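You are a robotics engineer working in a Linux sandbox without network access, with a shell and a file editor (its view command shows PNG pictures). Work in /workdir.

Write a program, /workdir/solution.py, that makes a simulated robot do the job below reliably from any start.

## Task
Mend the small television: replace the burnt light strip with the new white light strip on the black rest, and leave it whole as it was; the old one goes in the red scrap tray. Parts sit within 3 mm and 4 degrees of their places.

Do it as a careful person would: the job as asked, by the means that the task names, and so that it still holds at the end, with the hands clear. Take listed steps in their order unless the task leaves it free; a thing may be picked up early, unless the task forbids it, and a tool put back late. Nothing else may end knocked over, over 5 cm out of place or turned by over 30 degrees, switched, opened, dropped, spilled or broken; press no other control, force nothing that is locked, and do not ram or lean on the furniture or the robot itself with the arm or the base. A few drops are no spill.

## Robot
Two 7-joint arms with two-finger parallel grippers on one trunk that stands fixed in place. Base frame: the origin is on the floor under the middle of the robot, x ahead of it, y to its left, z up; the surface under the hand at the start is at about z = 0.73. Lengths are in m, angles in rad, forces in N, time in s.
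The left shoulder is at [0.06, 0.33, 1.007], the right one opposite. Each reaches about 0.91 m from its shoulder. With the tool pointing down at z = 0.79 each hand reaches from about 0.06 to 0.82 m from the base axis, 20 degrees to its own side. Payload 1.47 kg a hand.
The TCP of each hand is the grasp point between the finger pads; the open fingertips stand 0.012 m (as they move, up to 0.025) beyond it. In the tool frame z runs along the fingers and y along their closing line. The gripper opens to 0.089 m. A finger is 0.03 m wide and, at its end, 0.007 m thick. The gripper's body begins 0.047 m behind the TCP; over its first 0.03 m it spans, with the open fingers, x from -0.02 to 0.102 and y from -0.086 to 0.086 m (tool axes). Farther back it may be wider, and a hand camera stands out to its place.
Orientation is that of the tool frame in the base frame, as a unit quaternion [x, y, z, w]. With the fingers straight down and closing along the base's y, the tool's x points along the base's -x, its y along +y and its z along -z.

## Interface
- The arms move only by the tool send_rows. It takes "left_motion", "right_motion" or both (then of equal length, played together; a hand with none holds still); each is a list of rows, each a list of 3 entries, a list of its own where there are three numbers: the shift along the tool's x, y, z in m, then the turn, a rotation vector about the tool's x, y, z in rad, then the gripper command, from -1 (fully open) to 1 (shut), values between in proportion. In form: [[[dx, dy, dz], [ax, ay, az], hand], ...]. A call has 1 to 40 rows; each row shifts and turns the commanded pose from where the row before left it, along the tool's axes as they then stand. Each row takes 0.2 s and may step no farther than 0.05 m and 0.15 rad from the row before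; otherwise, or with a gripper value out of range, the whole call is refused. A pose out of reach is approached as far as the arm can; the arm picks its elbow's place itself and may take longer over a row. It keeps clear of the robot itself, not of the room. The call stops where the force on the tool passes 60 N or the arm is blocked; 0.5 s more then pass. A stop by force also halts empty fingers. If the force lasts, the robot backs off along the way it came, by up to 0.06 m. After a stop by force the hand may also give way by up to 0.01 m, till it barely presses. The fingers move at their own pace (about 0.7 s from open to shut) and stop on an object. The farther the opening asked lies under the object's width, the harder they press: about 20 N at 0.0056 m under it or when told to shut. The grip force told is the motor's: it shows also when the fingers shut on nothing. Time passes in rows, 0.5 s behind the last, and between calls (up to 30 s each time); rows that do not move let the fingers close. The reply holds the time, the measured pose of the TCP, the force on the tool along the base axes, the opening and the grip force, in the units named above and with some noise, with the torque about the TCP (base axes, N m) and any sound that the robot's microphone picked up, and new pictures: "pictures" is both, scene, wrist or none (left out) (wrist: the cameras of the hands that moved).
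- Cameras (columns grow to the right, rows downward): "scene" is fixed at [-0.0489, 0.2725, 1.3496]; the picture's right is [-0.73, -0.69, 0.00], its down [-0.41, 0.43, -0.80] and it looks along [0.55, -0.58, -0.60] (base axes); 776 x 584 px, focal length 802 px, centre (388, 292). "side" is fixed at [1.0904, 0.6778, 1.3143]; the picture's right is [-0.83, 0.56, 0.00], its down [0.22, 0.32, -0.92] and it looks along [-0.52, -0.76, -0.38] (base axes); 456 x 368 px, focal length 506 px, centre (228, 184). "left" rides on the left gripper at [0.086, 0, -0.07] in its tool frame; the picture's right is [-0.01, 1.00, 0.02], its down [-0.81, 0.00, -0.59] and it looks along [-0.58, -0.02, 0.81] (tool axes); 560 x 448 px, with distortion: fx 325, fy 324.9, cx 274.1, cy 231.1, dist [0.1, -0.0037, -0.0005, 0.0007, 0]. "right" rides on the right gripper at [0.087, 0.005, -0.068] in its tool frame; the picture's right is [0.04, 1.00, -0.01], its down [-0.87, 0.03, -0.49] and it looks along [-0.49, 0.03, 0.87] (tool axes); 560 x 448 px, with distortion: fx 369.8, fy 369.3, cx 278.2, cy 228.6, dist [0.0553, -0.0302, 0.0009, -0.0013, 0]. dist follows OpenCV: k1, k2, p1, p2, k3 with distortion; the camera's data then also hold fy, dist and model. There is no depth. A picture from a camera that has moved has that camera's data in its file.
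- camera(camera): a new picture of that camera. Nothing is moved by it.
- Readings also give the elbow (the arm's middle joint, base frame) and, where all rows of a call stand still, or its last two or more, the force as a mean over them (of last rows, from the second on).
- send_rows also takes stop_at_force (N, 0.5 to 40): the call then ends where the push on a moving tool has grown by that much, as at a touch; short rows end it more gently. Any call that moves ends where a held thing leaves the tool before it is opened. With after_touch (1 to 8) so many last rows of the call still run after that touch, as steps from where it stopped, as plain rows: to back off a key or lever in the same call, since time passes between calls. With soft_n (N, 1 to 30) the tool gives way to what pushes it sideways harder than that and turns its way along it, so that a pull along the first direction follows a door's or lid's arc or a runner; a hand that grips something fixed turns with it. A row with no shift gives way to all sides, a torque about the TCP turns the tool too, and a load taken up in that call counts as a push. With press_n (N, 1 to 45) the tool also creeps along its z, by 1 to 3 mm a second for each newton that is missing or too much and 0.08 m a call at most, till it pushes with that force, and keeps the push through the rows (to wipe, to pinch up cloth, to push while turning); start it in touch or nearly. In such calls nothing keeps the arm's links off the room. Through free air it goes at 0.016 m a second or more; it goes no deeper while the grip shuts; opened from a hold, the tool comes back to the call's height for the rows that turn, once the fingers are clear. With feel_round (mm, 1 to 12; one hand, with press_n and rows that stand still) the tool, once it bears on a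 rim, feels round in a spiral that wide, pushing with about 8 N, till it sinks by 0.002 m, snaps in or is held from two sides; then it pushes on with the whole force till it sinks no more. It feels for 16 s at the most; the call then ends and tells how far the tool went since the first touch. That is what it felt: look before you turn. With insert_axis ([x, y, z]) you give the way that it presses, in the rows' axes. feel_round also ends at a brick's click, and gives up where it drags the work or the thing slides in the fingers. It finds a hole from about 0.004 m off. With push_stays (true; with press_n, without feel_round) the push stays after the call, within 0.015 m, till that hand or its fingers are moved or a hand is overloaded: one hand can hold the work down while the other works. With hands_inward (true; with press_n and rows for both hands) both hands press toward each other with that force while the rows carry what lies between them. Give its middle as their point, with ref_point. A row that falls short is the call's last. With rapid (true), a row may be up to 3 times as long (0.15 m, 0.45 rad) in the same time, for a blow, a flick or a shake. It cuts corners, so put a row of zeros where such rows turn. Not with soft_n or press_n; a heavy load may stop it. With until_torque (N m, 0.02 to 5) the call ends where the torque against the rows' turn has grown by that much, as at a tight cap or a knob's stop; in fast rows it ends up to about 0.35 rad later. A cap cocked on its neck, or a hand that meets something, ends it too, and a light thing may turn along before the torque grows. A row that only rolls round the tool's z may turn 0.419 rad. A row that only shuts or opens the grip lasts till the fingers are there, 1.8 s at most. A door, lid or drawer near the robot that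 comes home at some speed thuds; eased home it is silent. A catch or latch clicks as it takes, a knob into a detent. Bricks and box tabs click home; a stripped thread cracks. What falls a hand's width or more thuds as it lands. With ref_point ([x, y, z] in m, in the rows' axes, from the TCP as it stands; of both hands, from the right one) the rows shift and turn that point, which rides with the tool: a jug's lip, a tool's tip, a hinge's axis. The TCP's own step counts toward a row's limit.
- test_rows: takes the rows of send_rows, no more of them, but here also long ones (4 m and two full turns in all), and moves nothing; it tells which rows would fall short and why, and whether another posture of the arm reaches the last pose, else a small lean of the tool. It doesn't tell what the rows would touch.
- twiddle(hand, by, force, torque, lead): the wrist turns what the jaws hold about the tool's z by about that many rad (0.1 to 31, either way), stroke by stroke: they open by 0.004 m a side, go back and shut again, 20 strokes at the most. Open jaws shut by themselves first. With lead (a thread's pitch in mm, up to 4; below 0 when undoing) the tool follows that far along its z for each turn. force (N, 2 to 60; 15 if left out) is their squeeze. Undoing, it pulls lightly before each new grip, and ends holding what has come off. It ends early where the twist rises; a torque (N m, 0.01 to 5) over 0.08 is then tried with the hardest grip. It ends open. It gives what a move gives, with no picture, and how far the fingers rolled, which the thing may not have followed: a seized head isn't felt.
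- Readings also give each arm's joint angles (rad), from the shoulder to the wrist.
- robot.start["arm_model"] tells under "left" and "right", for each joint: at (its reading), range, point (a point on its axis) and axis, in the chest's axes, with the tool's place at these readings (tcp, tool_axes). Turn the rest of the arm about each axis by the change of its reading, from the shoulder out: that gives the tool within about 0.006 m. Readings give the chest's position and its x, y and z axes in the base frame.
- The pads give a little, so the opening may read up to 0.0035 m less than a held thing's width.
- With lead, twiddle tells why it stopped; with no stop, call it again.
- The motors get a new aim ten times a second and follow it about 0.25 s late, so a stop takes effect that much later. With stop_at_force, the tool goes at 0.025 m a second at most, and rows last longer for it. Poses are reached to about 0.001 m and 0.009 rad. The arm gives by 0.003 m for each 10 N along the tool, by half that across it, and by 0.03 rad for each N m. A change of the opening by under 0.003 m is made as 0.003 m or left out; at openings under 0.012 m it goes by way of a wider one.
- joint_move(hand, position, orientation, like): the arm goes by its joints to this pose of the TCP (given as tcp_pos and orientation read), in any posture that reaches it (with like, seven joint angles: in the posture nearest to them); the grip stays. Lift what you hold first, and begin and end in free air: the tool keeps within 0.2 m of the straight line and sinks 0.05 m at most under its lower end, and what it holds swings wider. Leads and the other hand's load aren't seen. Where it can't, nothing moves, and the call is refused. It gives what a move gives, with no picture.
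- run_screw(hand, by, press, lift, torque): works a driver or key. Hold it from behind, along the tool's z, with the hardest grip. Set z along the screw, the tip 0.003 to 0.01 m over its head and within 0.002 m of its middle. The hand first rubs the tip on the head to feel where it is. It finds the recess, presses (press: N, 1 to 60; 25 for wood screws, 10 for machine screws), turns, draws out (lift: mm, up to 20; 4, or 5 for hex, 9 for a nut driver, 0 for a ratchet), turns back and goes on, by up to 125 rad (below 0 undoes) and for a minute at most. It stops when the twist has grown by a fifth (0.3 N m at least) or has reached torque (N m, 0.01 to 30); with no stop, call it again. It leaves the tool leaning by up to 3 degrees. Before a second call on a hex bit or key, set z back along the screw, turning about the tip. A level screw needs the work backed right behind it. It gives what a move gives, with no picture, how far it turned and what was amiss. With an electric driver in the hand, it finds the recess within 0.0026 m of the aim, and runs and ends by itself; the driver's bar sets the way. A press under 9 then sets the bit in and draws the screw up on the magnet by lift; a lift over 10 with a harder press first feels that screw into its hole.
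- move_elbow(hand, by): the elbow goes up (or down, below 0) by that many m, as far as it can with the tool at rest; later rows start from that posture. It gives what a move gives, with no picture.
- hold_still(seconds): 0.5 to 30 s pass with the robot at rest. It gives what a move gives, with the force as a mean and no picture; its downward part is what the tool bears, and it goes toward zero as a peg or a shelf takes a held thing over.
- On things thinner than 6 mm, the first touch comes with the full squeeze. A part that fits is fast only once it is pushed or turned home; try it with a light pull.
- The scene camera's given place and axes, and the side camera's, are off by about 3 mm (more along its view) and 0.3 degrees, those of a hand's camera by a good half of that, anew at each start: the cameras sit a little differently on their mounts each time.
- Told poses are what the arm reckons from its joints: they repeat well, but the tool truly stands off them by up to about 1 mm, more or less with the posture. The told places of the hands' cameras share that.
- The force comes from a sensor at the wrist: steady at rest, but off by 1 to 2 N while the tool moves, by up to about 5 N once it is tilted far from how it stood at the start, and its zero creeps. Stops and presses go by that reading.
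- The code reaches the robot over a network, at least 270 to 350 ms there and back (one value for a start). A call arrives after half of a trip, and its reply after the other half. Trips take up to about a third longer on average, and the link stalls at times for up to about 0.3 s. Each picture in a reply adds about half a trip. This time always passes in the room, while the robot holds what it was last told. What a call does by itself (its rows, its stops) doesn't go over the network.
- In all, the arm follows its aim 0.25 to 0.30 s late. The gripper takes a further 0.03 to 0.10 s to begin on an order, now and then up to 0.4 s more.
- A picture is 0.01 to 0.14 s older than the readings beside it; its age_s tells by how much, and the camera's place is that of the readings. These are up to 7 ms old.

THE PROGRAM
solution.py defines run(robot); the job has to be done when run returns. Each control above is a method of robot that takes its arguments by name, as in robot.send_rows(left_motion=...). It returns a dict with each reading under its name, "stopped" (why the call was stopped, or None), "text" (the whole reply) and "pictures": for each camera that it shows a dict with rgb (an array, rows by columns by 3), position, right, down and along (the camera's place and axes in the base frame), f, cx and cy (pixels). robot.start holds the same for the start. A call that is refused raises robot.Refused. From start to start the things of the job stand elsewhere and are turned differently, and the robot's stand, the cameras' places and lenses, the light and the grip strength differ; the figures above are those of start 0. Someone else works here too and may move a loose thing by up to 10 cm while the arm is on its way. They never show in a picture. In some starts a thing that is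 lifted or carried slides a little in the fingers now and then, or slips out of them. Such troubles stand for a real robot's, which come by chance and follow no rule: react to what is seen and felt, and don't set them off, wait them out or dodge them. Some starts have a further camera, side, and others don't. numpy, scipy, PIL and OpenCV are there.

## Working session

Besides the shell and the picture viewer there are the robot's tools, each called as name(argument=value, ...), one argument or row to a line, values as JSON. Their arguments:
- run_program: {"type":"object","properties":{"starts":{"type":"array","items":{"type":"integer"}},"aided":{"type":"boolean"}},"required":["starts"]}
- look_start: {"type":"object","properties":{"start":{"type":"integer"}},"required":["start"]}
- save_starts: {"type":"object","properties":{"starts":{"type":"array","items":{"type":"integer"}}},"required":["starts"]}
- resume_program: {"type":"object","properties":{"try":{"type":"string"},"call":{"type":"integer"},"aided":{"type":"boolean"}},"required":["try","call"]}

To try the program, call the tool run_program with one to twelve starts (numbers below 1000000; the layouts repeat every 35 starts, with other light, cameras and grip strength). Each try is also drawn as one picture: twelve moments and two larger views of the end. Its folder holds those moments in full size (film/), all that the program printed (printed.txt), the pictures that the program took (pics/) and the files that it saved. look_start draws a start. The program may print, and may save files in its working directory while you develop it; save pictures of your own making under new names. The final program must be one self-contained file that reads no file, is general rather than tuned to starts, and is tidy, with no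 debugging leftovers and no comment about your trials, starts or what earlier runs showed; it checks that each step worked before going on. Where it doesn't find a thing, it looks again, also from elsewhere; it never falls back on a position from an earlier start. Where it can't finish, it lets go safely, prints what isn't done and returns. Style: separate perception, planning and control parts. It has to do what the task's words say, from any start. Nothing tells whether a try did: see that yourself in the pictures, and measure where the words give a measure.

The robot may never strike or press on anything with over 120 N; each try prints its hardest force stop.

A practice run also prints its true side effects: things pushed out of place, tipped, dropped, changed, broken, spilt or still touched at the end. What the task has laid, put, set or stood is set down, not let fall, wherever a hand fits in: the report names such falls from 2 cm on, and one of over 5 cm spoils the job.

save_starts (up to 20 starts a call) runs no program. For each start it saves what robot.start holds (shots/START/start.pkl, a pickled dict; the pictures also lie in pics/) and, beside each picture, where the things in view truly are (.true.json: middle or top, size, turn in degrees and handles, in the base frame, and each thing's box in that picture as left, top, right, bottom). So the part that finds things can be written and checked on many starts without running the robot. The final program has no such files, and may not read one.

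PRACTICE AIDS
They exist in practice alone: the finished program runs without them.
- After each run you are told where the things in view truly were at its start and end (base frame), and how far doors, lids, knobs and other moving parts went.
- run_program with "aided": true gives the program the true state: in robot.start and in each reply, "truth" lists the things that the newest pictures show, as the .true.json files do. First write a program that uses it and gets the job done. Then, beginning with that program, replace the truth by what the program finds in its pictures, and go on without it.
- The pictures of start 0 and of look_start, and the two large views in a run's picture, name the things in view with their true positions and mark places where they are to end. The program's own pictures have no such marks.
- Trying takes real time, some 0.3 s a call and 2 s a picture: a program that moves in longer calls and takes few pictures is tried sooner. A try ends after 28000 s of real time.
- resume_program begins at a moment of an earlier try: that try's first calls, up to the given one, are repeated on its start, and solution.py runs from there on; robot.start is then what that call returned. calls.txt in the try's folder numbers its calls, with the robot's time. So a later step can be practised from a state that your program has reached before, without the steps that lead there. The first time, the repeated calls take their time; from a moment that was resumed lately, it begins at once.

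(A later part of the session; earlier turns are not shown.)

View /workdir/runs/031_start0/film.png

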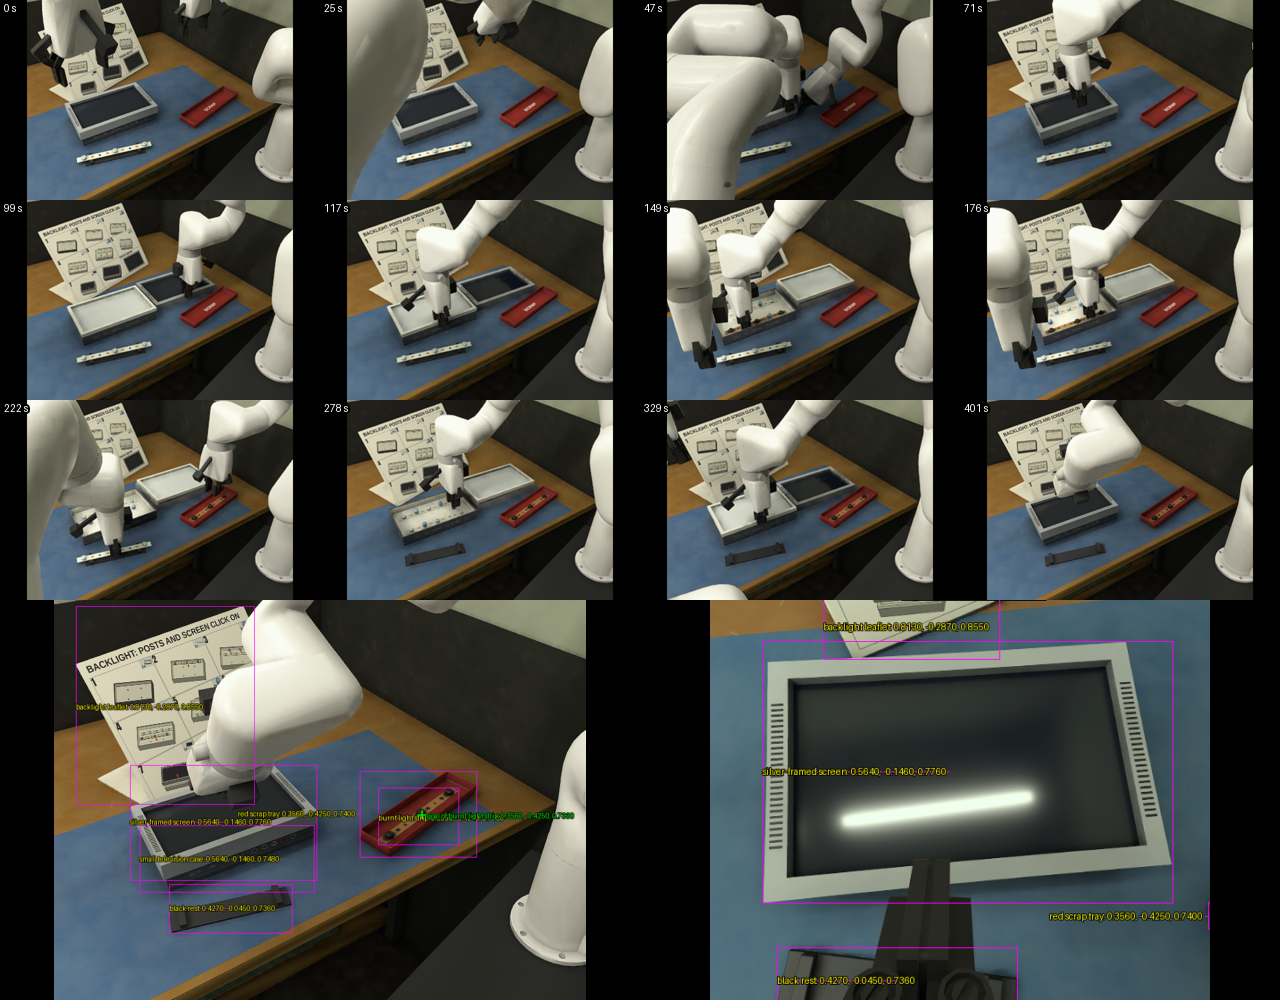

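```bash
cd /workdir && sed -n '/step 7 /,$p' runs/031_start0/log.txt | cut -c1-170 | head -170
```

```text
== step 7 put the burnt strip in the scrap tray: call 83 t184 cpu 15
  84 send_ r2 t186 p[0.5416, -0.2224, 0.875] F[-0.3, 0.3, 0.4] w0.0279 q3=0.04 q7=-1.07 
  85 joint r t188 p[0.3583, -0.4121, 0.9006] F[-0.1, 0.5, 0.2] w0.0279 q3=-0.02 q7=-0.26 
  86 look right
     saw scrap tray [ 0.3548 -0.4241  0.752 ] [-1.7  0.  -0. ] size 0.9894 n98 0.71 moved [ 2.6  0.7 -0. ] ERR [-1.2  0.9  1.1] 0.3
  87 joint r t191 p[0.5285, -0.1372, 0.875] F[-0.2, -0.1, 0.2] w0.0279 q3=0.00 q7=-0.90 
  88 send_ r2 t193 p[0.528, -0.1353, 0.829] F[-0.1, 0.0, 0.3] w0.0279 q3=0.01 q7=-0.89 
  89 look right
     saw case [ 0.564  -0.1465  0.7682] [-15.9   0.    0. ] size 0.9894 n169 1.00 moved [-0.  -0.6 -0. ] ERR [-0.   0.5  1.4] 0.1
     saw burnt strip [ 0.5278 -0.1363  0.7442] [-15.9  -0.    0. ] size 0.9894 n126 1.00 moved [-0.  -0.   0.8] ERR [ 0.8 -0.3  1. ] 0.1
  90 send_ r2 t195 p[0.528, -0.1362, 0.7897] F[-0.4, 0.5, 0.1] w0.0279 q3=0.01 q7=-0.90 
  91 send_ r13 t199 p[0.5279, -0.1361, 0.771] F[-0.3, 0.0, 0.4] w0.0279 q3=0.01 q7=-0.90 
  92 send_ r2 t200 p[0.5278, -0.1362, 0.7709] F[-0.31, -0.05, 0.27] w0.0147 q3=0.01 q7=-0.90 
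  93 send_ r21 t205 p[0.3541, -0.4239, 0.7913] F[0.1, 0.0, 0.0] w0.0147 q3=-0.32 q7=-1.75 
  94 send_ r2 t207 p[0.3544, -0.4238, 0.7749] F[-0.1, -0.3, -0.1] w0.0147 q3=-0.33 q7=-1.77 
  95 send_ r12 t210 p[0.3549, -0.424, 0.7627] F[-0.3, 0.1, 0.2] w0.0147 q3=-0.33 q7=-1.81 ['touch']
  96 send_ r2 t211 p[0.355, -0.424, 0.7627] F[-0.22, 0.04, 0.23] w0.0284 q3=-0.33 q7=-1.81 
  97 send_ r3 t213 p[0.3549, -0.4243, 0.823] F[-0.3, -0.3, 0.1] w0.0284 q3=-0.31 q7=-1.74 
== step 8 fit the new strip: call 97 t213 cpu 16
  98 send_ l2 t215 p[0.3512, 0.1192, 0.9302] F[-0.56, 0.02, -0.25] w0.0293 q3=0.01 q7=1.56 
  99 send_ l6 t217 p[0.4274, -0.0401, 0.8346] F[-0.1, 0.0, -0.1] w0.0293 q3=0.11 q7=1.89 
  100 look left
     saw new strip [ 0.4259 -0.0456  0.7452] [-29.1   1.1   0.3] size 0.9894 n148 1.00 moved [-3.4 -4.7 -4.1] ERR [-1.1 -0.6  1. ] -0.1
  101 send_ l2 t219 p[0.4258, -0.0456, 0.7907] F[-0.1, -0.4, -0.1] w0.0293 q3=0.10 q7=1.92 
  102 send_ l13 t222 p[0.4259, -0.0452, 0.7716] F[-0.3, 0.1, 0.0] w0.0293 q3=0.09 q7=1.93 
  103 send_ l2 t224 p[0.4259, -0.0453, 0.7719] F[-0.31, 0.04, 0.02] w0.0147 q3=0.09 q7=1.93 
  104 send_ l10 t227 p[0.5286, -0.1358, 0.8061] F[-0.2, 0.2, -1.1] w0.0147 q3=0.04 q7=2.10 
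  105 look left
     saw case [ 0.5625 -0.1474  0.7673] [-16.2   0.    0. ] size 0.9894 n94 0.86 moved [-1.5 -0.9 -0.9] ERR [-1.5 -0.4  0.5] -0.2
     saw new strip [ 0.5281 -0.1359  0.7789] [-16.   -0.3  -0.2] size 0.9894 n76 1.00 moved [-0.1  0.1 -1.2] ERR [-0.9 -0.9  0.7] 0.0
  106 send_ l3 t229 p[0.5267, -0.1369, 0.7846] F[-0.4, -0.1, 0.1] w0.0147 q3=0.04 q7=2.10 
  107 look left
     saw case [ 0.5621 -0.1473  0.7671] [-16.2   0.    0. ] size 0.9894 n75 0.91 moved [-0.5  0.1 -0.1] ERR [-1.9 -0.3  0.3] -0.2
     saw new strip [ 0.526  -0.1367  0.7575] [-16.1  -0.    0. ] size 0.9894 n76 1.00 moved [-0.5  0.3  0.1] ERR [-1.  -0.7  0.3] -0.1
  108 send_ l1 t231 p[0.5273, -0.1376, 0.7823] F[-0.3, 0.0, -0.2] w0.0147 q3=0.04 q7=2.10 
  109 send_ l11 t234 p[0.5268, -0.1373, 0.771] F[-0.5, -0.1, 0.5] w0.0147 q3=0.04 q7=2.10 ['touch']
short 0.0005234063506109887
  110 send_ l2 t235 p[0.5268, -0.1373, 0.771] F[-0.41, -0.04, 0.15] w0.0288 q3=0.04 q7=2.10 
  111 send_ l3 t237 p[0.5269, -0.137, 0.8306] F[-0.2, 0.0, -0.4] w0.0288 q3=0.03 q7=2.10 
  112 look left
     saw case [ 0.5625 -0.1476  0.7673] [-16.2   0.    0. ] size 0.9894 n113 1.00 moved [ 0.4 -0.3  0.2] ERR [-1.5 -0.6  0.5] -0.2
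     saw new strip [ 0.527  -0.1377  0.7438] [-16.1   0.1  -0.1] size 0.9894 n76 1.00 moved [ 0.9 -0.8 -0.1] ERR [-1.  -0.7  0.6] -0.1
seated (np.float64(0.0009023745650734063), np.float64(0.0024587202209120683))
== step 9 press on the first post: call 112 t237 cpu 16
  113 send_ l3 t239 p[0.5844, -0.0729, 0.8306] F[-0.2, -0.5, 0.1] w0.0288 q3=0.02 q7=1.96 
  114 look left
     saw case [ 0.5629 -0.1466  0.7672] [-16.2   0.   -0. ] size 0.9894 n109 0.75 moved [ 0.5  1.  -0.1] ERR [-1.1  0.4  0.4] -0.2
     saw post [ 0.5848 -0.0702  0.7423] [-16.2  -0.    0. ] size 0.9894 n38 1.00 moved [-0.2  0.4 -0. ] ERR [-1.2 -1.2  0.4] -0.2
  115 send_ l2 t241 p[0.5853, -0.0702, 0.7885] F[-0.2, 0.3, -0.1] w0.0288 q3=0.02 q7=1.94 
  116 send_ l13 t244 p[0.5847, -0.0697, 0.7701] F[-0.1, 0.1, 0.2] w0.0288 q3=0.02 q7=1.95 
  117 send_ l2 t246 p[0.5846, -0.0697, 0.7701] F[-0.11, 0.18, 0.2] w0.0141 q3=0.02 q7=1.95 
  118 send_ l7 t249 p[0.5399, -0.094, 0.7822] F[-0.1, 0.1, 0.0] w0.0141 q3=0.02 q7=2.02 
  119 look left
  120 send_ l11 t252 p[0.5394, -0.0941, 0.7761] F[-1.4, 1.3, -0.8] w0.0141 q3=0.02 q7=2.02 ['touch']
short 0.004668895873385481
  121 send_ l5 t254 p[0.5396, -0.0943, 0.777] F[0.45, -0.52, 2.63] w0.0141 q3=0.02 q7=2.02 
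  122 send_ l5 t256 p[0.5392, -0.0939, 0.7756] F[-2.94, 2.47, 6.03] w0.0141 q3=0.02 q7=2.02 
  123 send_ l5 t258 p[0.5392, -0.0939, 0.7752] F[-2.56, 2.22, 6.97] w0.0141 q3=0.02 q7=2.02 
  124 send_ l5 t259 p[0.5392, -0.0938, 0.7741] F[-3.51, 3.17, 9.04] w0.0141 q3=0.02 q7=2.02 
  125 send_ l5 t261 p[0.5393, -0.094, 0.7713] F[-2.86, 2.48, 7.41] w0.0141 q3=0.02 q7=2.02 ['heard: snap']
  126 send_ l5 t263 p[0.5393, -0.094, 0.7713] F[0.19, -0.29, 0.42] w0.0141 q3=0.02 q7=2.02 
click True
  127 send_ l2 t265 p[0.539, -0.0938, 0.7724] F[-0.1, 0.08, -0.11] w0.0279 q3=0.02 q7=2.02 
  128 send_ l3 t266 p[0.539, -0.0935, 0.8317] F[-0.6, 0.2, -0.1] w0.0279 q3=0.02 q7=2.02 
  129 look left
     saw post [ 0.5386 -0.0941  0.7435] [-16.2   0.   -0. ] size 0.9894 n38 1.00 moved [-0.7 -0.7 -0. ] ERR [-1.4 -1.1  0.6] -0.2
== step 10 press on the second post: call 129 t266 cpu 17
  130 send_ l9 t270 p[0.5337, 0.1757, 0.9305] F[-0.4, 0.3, 0.0] w0.0279 q3=-0.10 q7=1.56 
  131 send_ r2 t271 p[0.3542, -0.4239, 0.875] F[-0.2, -0.2, -0.1] w0.0284 q3=-0.29 q7=-1.73 
  132 joint r t274 p[0.541, -0.2237, 0.8748] F[-0.3, -0.3, 0.3] w0.0284 q3=0.01 q7=-1.06 
  133 send_ r2 t276 p[0.5408, -0.2222, 0.8308] F[-0.3, 0.1, -0.1] w0.0284 q3=0.01 q7=-1.06 
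  134 look right
     saw case [ 0.5637 -0.1476  0.7679] [-15.8   0.   -0. ] size 0.9894 n108 0.81 moved [ 0.8 -1.   0.6] ERR [-0.3 -0.6  1.1] 0.2
     saw post [ 0.542  -0.2221  0.7425] [-15.8  -0.    0. ] size 0.9894 n38 1.00 moved [-0.3  1.6 -0. ] ERR [ 1.  -1.1  0.6] 0.2
  135 send_ r2 t278 p[0.5414, -0.2222, 0.7884] F[-0.3, -0.3, 0.1] w0.0284 q3=0.02 q7=-1.06 
  136 send_ r12 t281 p[0.5426, -0.2225, 0.7705] F[0.0, 0.0, 0.1] w0.0284 q3=0.02 q7=-1.07 
  137 send_ r2 t283 p[0.5423, -0.2226, 0.7703] F[-0.13, 0.03, 0.0] w0.0141 q3=0.02 q7=-1.07 
  138 send_ r7 t285 p[0.5152, -0.18, 0.783] F[-0.1, 0.0, 0.0] w0.0141 q3=0.04 q7=-0.96 
  139 look right
  140 send_ r11 t288 p[0.5157, -0.1799, 0.7764] F[-1.0, 0.5, -0.1] w0.0141 q3=0.04 q7=-0.95 ['touch']
short 0.004321406204134348
  141 send_ r5 t290 p[0.5157, -0.1799, 0.7764] F[-2.55, -0.41, 3.99] w0.0141 q3=0.04 q7=-0.95 
  142 send_ r5 t292 p[0.5158, -0.1799, 0.7756] F[-3.3, -0.6, 5.64] w0.0141 q3=0.04 q7=-0.95 
  143 send_ r5 t294 p[0.5158, -0.1797, 0.7748] F[-4.21, -0.92, 7.83] w0.0141 q3=0.04 q7=-0.95 
  144 send_ r5 t296 p[0.5158, -0.1798, 0.7716] F[-3.75, -0.85, 6.67] w0.0141 q3=0.04 q7=-0.95 ['heard: snap']
  145 send_ r5 t298 p[0.5158, -0.1798, 0.7716] F[-0.37, 0.19, 0.03] w0.0141 q3=0.04 q7=-0.95 
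click True
  146 send_ r2 t299 p[0.5158, -0.1798, 0.7716] F[-0.31, -0.12, 0.16] w0.0279 q3=0.04 q7=-0.95 
  147 send_ r3 t301 p[0.5151, -0.1804, 0.8318] F[-0.2, -0.3, -0.2] w0.0279 q3=0.06 q7=-0.96 
  148 look right
     saw post [ 0.5155 -0.1797  0.7441] [-15.8   0.   -0. ] size 0.9894 n36 0.86 moved [ 0.1  0.5 -0. ] ERR [ 0.5 -0.7  1.2] 0.2
== step 11 put back the diffuser: call 148 t301 cpu 17
  149 send_ r2 t303 p[0.5156, -0.1802, 0.8319] F[-0.17, -0.04, 0.03] w0.0312 q3=0.06 q7=-0.96 
  150 send_ r7 t305 p[0.4508, -0.4028, 0.8527] F[0.2, -0.1, -0.3] w0.0312 q3=-0.17 q7=-1.47 
  151 look right
     saw diffuser [ 0.5231 -0.423   0.7768] [-15.5  -0.1  -0.1] size 0.9894 n121 1.00 moved [0.7 0.6 1.1] ERR [1.1 1.  1.4] 0.5
  152 send_ r2 t307 p[0.4511, -0.4028, 0.8111] F[0.0, -0.2, 0.0] w0.0312 q3=-0.17 q7=-1.49 
  153 send_ r17 t311 p[0.4512, -0.403, 0.7907] F[-0.5, -1.0, 1.6] w0.0312 q3=-0.16 q7=-1.50 ['touch']
  154 send_ r1 t312 p[0.4511, -0.4026, 0.7915] F[-0.2, 0.0, 0.0] w0.0312 q3=-0.16 q7=-1.50 
  155 send_ r2 t314 p[0.4511, -0.4026, 0.7917] F[-0.28, -0.01, 0.55] w0.0088 q3=-0.16 q7=-1.50 
  156 send_ l7 t317 p[0.6369, 0.0075, 1.0142] F[0.1, 0.2, -0.2] w0.0279 q3=0.01 q7=1.58 
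  157 look left
     saw case [ 0.5648 -0.1462  0.769 ] [-16.   0.  -0.] size 0.9894 n239 0.95 moved [1.1 1.4 1.1] ERR [0.8 0.8 2.2] -0.0
  158 send_ r15 t321 p[0.4925, -0.1251, 0.8112] F[-0.5, -0.5, -2.3] w0.0088 q3=0.11 q7=-0.82 
  159 look left
     saw diffuser [ 0.5643 -0.1466  0.7971] [-15.6   0.6   0.1] size 0.9894 n130 1.00 moved [-0.4 -0.9  1.7] ERR [ 0.3 -0.6  1.7] 0.4
  160 send_ r2 t323 p[0.4937, -0.1239, 0.8056] F[0.0, 0.3, -2.0] w0.0088 q3=0.11 q7=-0.82 
  161 look left
     saw diffuser [ 0.565  -0.1461  0.7905] [-16.1  -0.1   0. ] size 0.9894 n129 1.00 moved [ 0.   0.  -0.2] ERR [ 1.  -0.1  2.1] -0.1
  162 send_ r1 t325 p[0.4935, -0.1241, 0.8032] F[-0.4, 0.0, -1.9] w0.0088 q3=0.11 q7=-0.81 
  163 look left
     saw diffuser [ 0.5647 -0.1462  0.7881] [-16.1   0.   -0.2] size 0.9894 n131 1.00 moved [-0.1  0.1 -0.4] ERR [ 0.7 -0.2  1.6] -0.1
  164 send_ r1 t326 p[0.4935, -0.124, 0.8033] F[-0.3, -0.3, -2.1] w0.0088 q3=0.11 q7=-0.81 
  165 send_ r9 t329 p[0.4936, -0.1242, 0.796] F[-0.1, -0.1, -1.5] w0.0088 q3=0.11 q7=-0.81 ['touch']
short -7.616788959219356e-06
  166 send_ r2 t331 p[0.4936, -0.1242, 0.7961] F[-0.13, -0.14, -0.13] w0.0308 q3=0.11 q7=-0.81 
  167 send_ r3 t332 p[0.4933, -0.124, 0.8554] F[-0.2, -0.1, 0.1] w0.0304 q3=0.12 q7=-0.83 
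  168 look left
     saw diffuser [ 0.5651 -0.1464  0.781 ] [-16.1   0.1  -0.1] size 0.9894 n158 1.00 moved [ 0.3 -0.2  0.2] ERR [ 1.1 -0.4  1.6] -0.1
seated [ 0.0003 -0.0001  0.0002] [-0.0025 -0.0024 -0.0014]
== step 12 put back the screen: call 168 t332 cpu 18
  169 send_ r2 t334 p[0.4935, -0.1239, 0.8552] F[-0.09, -0.04, 0.15] w0.0356 q3=0.12 q7=-0.83 
  170 send_ r9 t337 p[0.4501, -0.4034, 0.8378] F[0.0, 0.0, 0.1] w0.0356 q3=-0.17 q7=-1.47 
  171 look right
     saw screen [ 0.5239 -0.4226  0.7602] [-15.9  -0.3  -0. ] size 0.9894 n125 1.00 moved [1.5 0.9 0.4] ERR [0.8 1.4 1.9] 0.1
  172 send_ r2 t338 p[0.4511, -0.4024, 0.796] F[0.2, -0.2, 0.2] w0.0356 q3=-0.16 q7=-1.50 
  173 send_ r17 t343 p[0.4512, -0.4022, 0.7752] F[-0.3, 0.1, 0.8] w0.0356 q3=-0.15 q7=-1.51 ['touch']
  174 send_ r1 t344 p[0.4513, -0.4019, 0.776] F[-0.1, 0.1, 0.0] w0.0356 q3=-0.15 q7=-1.51 
  175 send_ r2 t346 p[0.451, -0.4018, 0.7758] F[-0.25, 0.0, 0.44] w0.0136 q3=-0.15 q7=-1.51 
  176 send_ l1 t348 p[0.6381, 0.0082, 1.0276] F[-0.3, 0.8, -0.3] w0.0279 q3=0.02 q7=1.59 
  177 look left
     saw diffuser [ 0.565  -0.1465  0.7811] [-16.1   0.3  -0.1] size 0.9894 n185 1.00 moved [-0.1 -0.1  0.1] ERR [ 1.  -0.5  1.7] -0.1
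  178 send_ r17 t353 p[0.492, -0.1252, 0.8364] F[0.1, -0.6, -2.7] w0.0136 q3=0.14 q7=-0.82 
  179 look left
     saw screen [ 0.5646 -0.1473  0.8206] [-15.8   0.3  -0. ] size 0.9894 n133 1.00 moved [-0.4 -1.   0.9] ERR [ 0.7 -0.4  1.2] 0.2
  180 send_ r2 t354 p[0.4925, -0.1237, 0.8306] F[0.0, 0.1, -2.4] w0.0136 q3=0.14 q7=-0.81 
  181 look left
     saw screen [ 0.5649 -0.147   0.8141] [-16.3  -0.   -0.1] size 0.9894 n134 1.00 moved [-0.1 -0.5 -0.4] ERR [0.8 0.  1.8] -0.3
  182 send_ r1 t356 p[0.4923, -0.1239, 0.8283] F[-0.3, -0.1, -2.7] w0.0136 q3=0.14 q7=-0.81 
  183 look left
     saw screen [ 0.5651 -0.1462  0.8118] [-15.8   0.1  -0.3] size 0.9894 n136 1.00 moved [ 0.2  0.4 -0.4] ERR [ 0.  -0.3  1.5] 0.2
  184 send_ r1 t358 p[0.4922, -0.1242, 0.8284] F[-0.1, -0.2, -2.6] w0.0136 q3=0.14 q7=-0.82 
  185 send_ r17 t362 p[0.4919, -0.1239, 0.8091] F[0.2, -0.2, -1.9] w0.0136 q3=0.14 q7=-0.80 ['touch']
short 0.000578502637661682
  186 send_ r2 t363 p[0.4924, -0.1237, 0.8084] F[-0.08, -0.15, -0.22] w0.0363 q3=0.14 q7=-0.81 
  187 send_ r3 t365 p[0.4926, -0.1237, 0.8691] F[-0.1, -0.3, -0.2] w0.0363 q3=0.15 q7=-0.83 
  188 look left
     saw screen [ 0.5645 -0.1466  0.7927] [-16.2   0.1  -0. ] size 0.9894 n161 1.00 moved [-0.4 -0.   0.1] ERR [ 0.6 -0.6  1.3] -0.2
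seated [-0.0004 -0.0002  0.0007] [-0.0008 -0.0023 -0.002 ]
== step 13 click the screen home: call 188 t365 cpu 19
  189 send_ r2 t367 p[0.4927, -0.1237, 0.8688] F[0.01, -0.11, 0.06] w0.0000 q3=0.15 q7=-0.83 
  190 send_ r3 t369 p[0.5646, -0.1461, 0.8668] F[-0.2, 0.2, 0.1] w0.0000 q3=0.11 q7=-0.90 
  191 look right
     MISSED screen [ 0.5646 -0.1466  0.7924] [-15.9   0.2  -0. ] size 0.9894 n145 0.00 moved [ 0.  -0.  -0.3] ERR [ 0.6 -0.6  1. ] 0.1
     MISSED screen [ 0.5686 -0.1324  0.7924] [-15.9   0.2  -0. ] size 0.9894 n144 0.00 moved [ 0.2 -0.  -0.3] ERR [ 4.6 13.6  1. ] 0.1
  192 send_ l7 t373 p[0.4877, 0.1912, 1.0895] F[-0.2, 0.1, 0.0] w0.0279 q3=-0.07 q7=1.58 
  193 send_ r1 t374 p[0.5643, -0.1466, 0.8748] F[-0.1, 0.1, -0.1] w0.0000 q3=0.11 q7=-0.90 
  194 joint r t378 p[0.4515, -0.0832, 0.9998] F[0.0, 0.0, 1.6] w0.0000 q3=0.06 q7=1.68 
  195 look right
     saw screen [ 0.5627 -0.1456  0.7921] [-16.1  -0.3  -0.1] size 0.9894 n166 1.00 moved [ 0.8  0.5 -0.5] ERR [-1.4  0.4  0.8] -0.1
  196 send_ r3 t380 p[0.4702, -0.0933, 0.9277] F[-0.1, -0.2, 1.9] w0.0000 q3=0.04 q7=1.85 
  197 look right
     saw screen [ 0.563  -0.1456  0.7919] [-16.1  -0.2  -0.1] size 0.9894 n293 1.00 moved [ 0.6  0.2 -0.3] ERR [-1.1  0.4  0.5] -0.1
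  198 send_ r11 t384 p[0.5633, -0.1454, 0.867] F[0.0, -0.1, 0.0] w0.0000 q3=-0.07 q7=1.79 
  199 look right
     saw screen [ 0.5645 -0.1454  0.7925] [-15.9  -0.3   0.2] size 0.9894 n145 1.00 moved [1.5 0.2 0.7] ERR [0.4 0.7 1.2] 0.1
  200 send_ r2 t386 p[0.5657, -0.145, 0.8166] F[0.0, -0.2, 0.0] w0.0000 q3=-0.10 q7=1.76 
  201 send_ r11 t388 p[0.5644, -0.1453, 0.8076] F[0.2, 0.1, 1.0] w0.0000 q3=-0.10 q7=1.76 ['touch']
  202 send_ r5 t390 p[0.5645, -0.1453, 0.8075] F[-1.33, -0.63, 3.98] w0.0000 q3=-0.10 q7=1.76 
  203 send_ r5 t392 p[0.5648, -0.1452, 0.8071] F[-3.14, -1.26, 7.33] w0.0000 q3=-0.10 q7=1.76 
```

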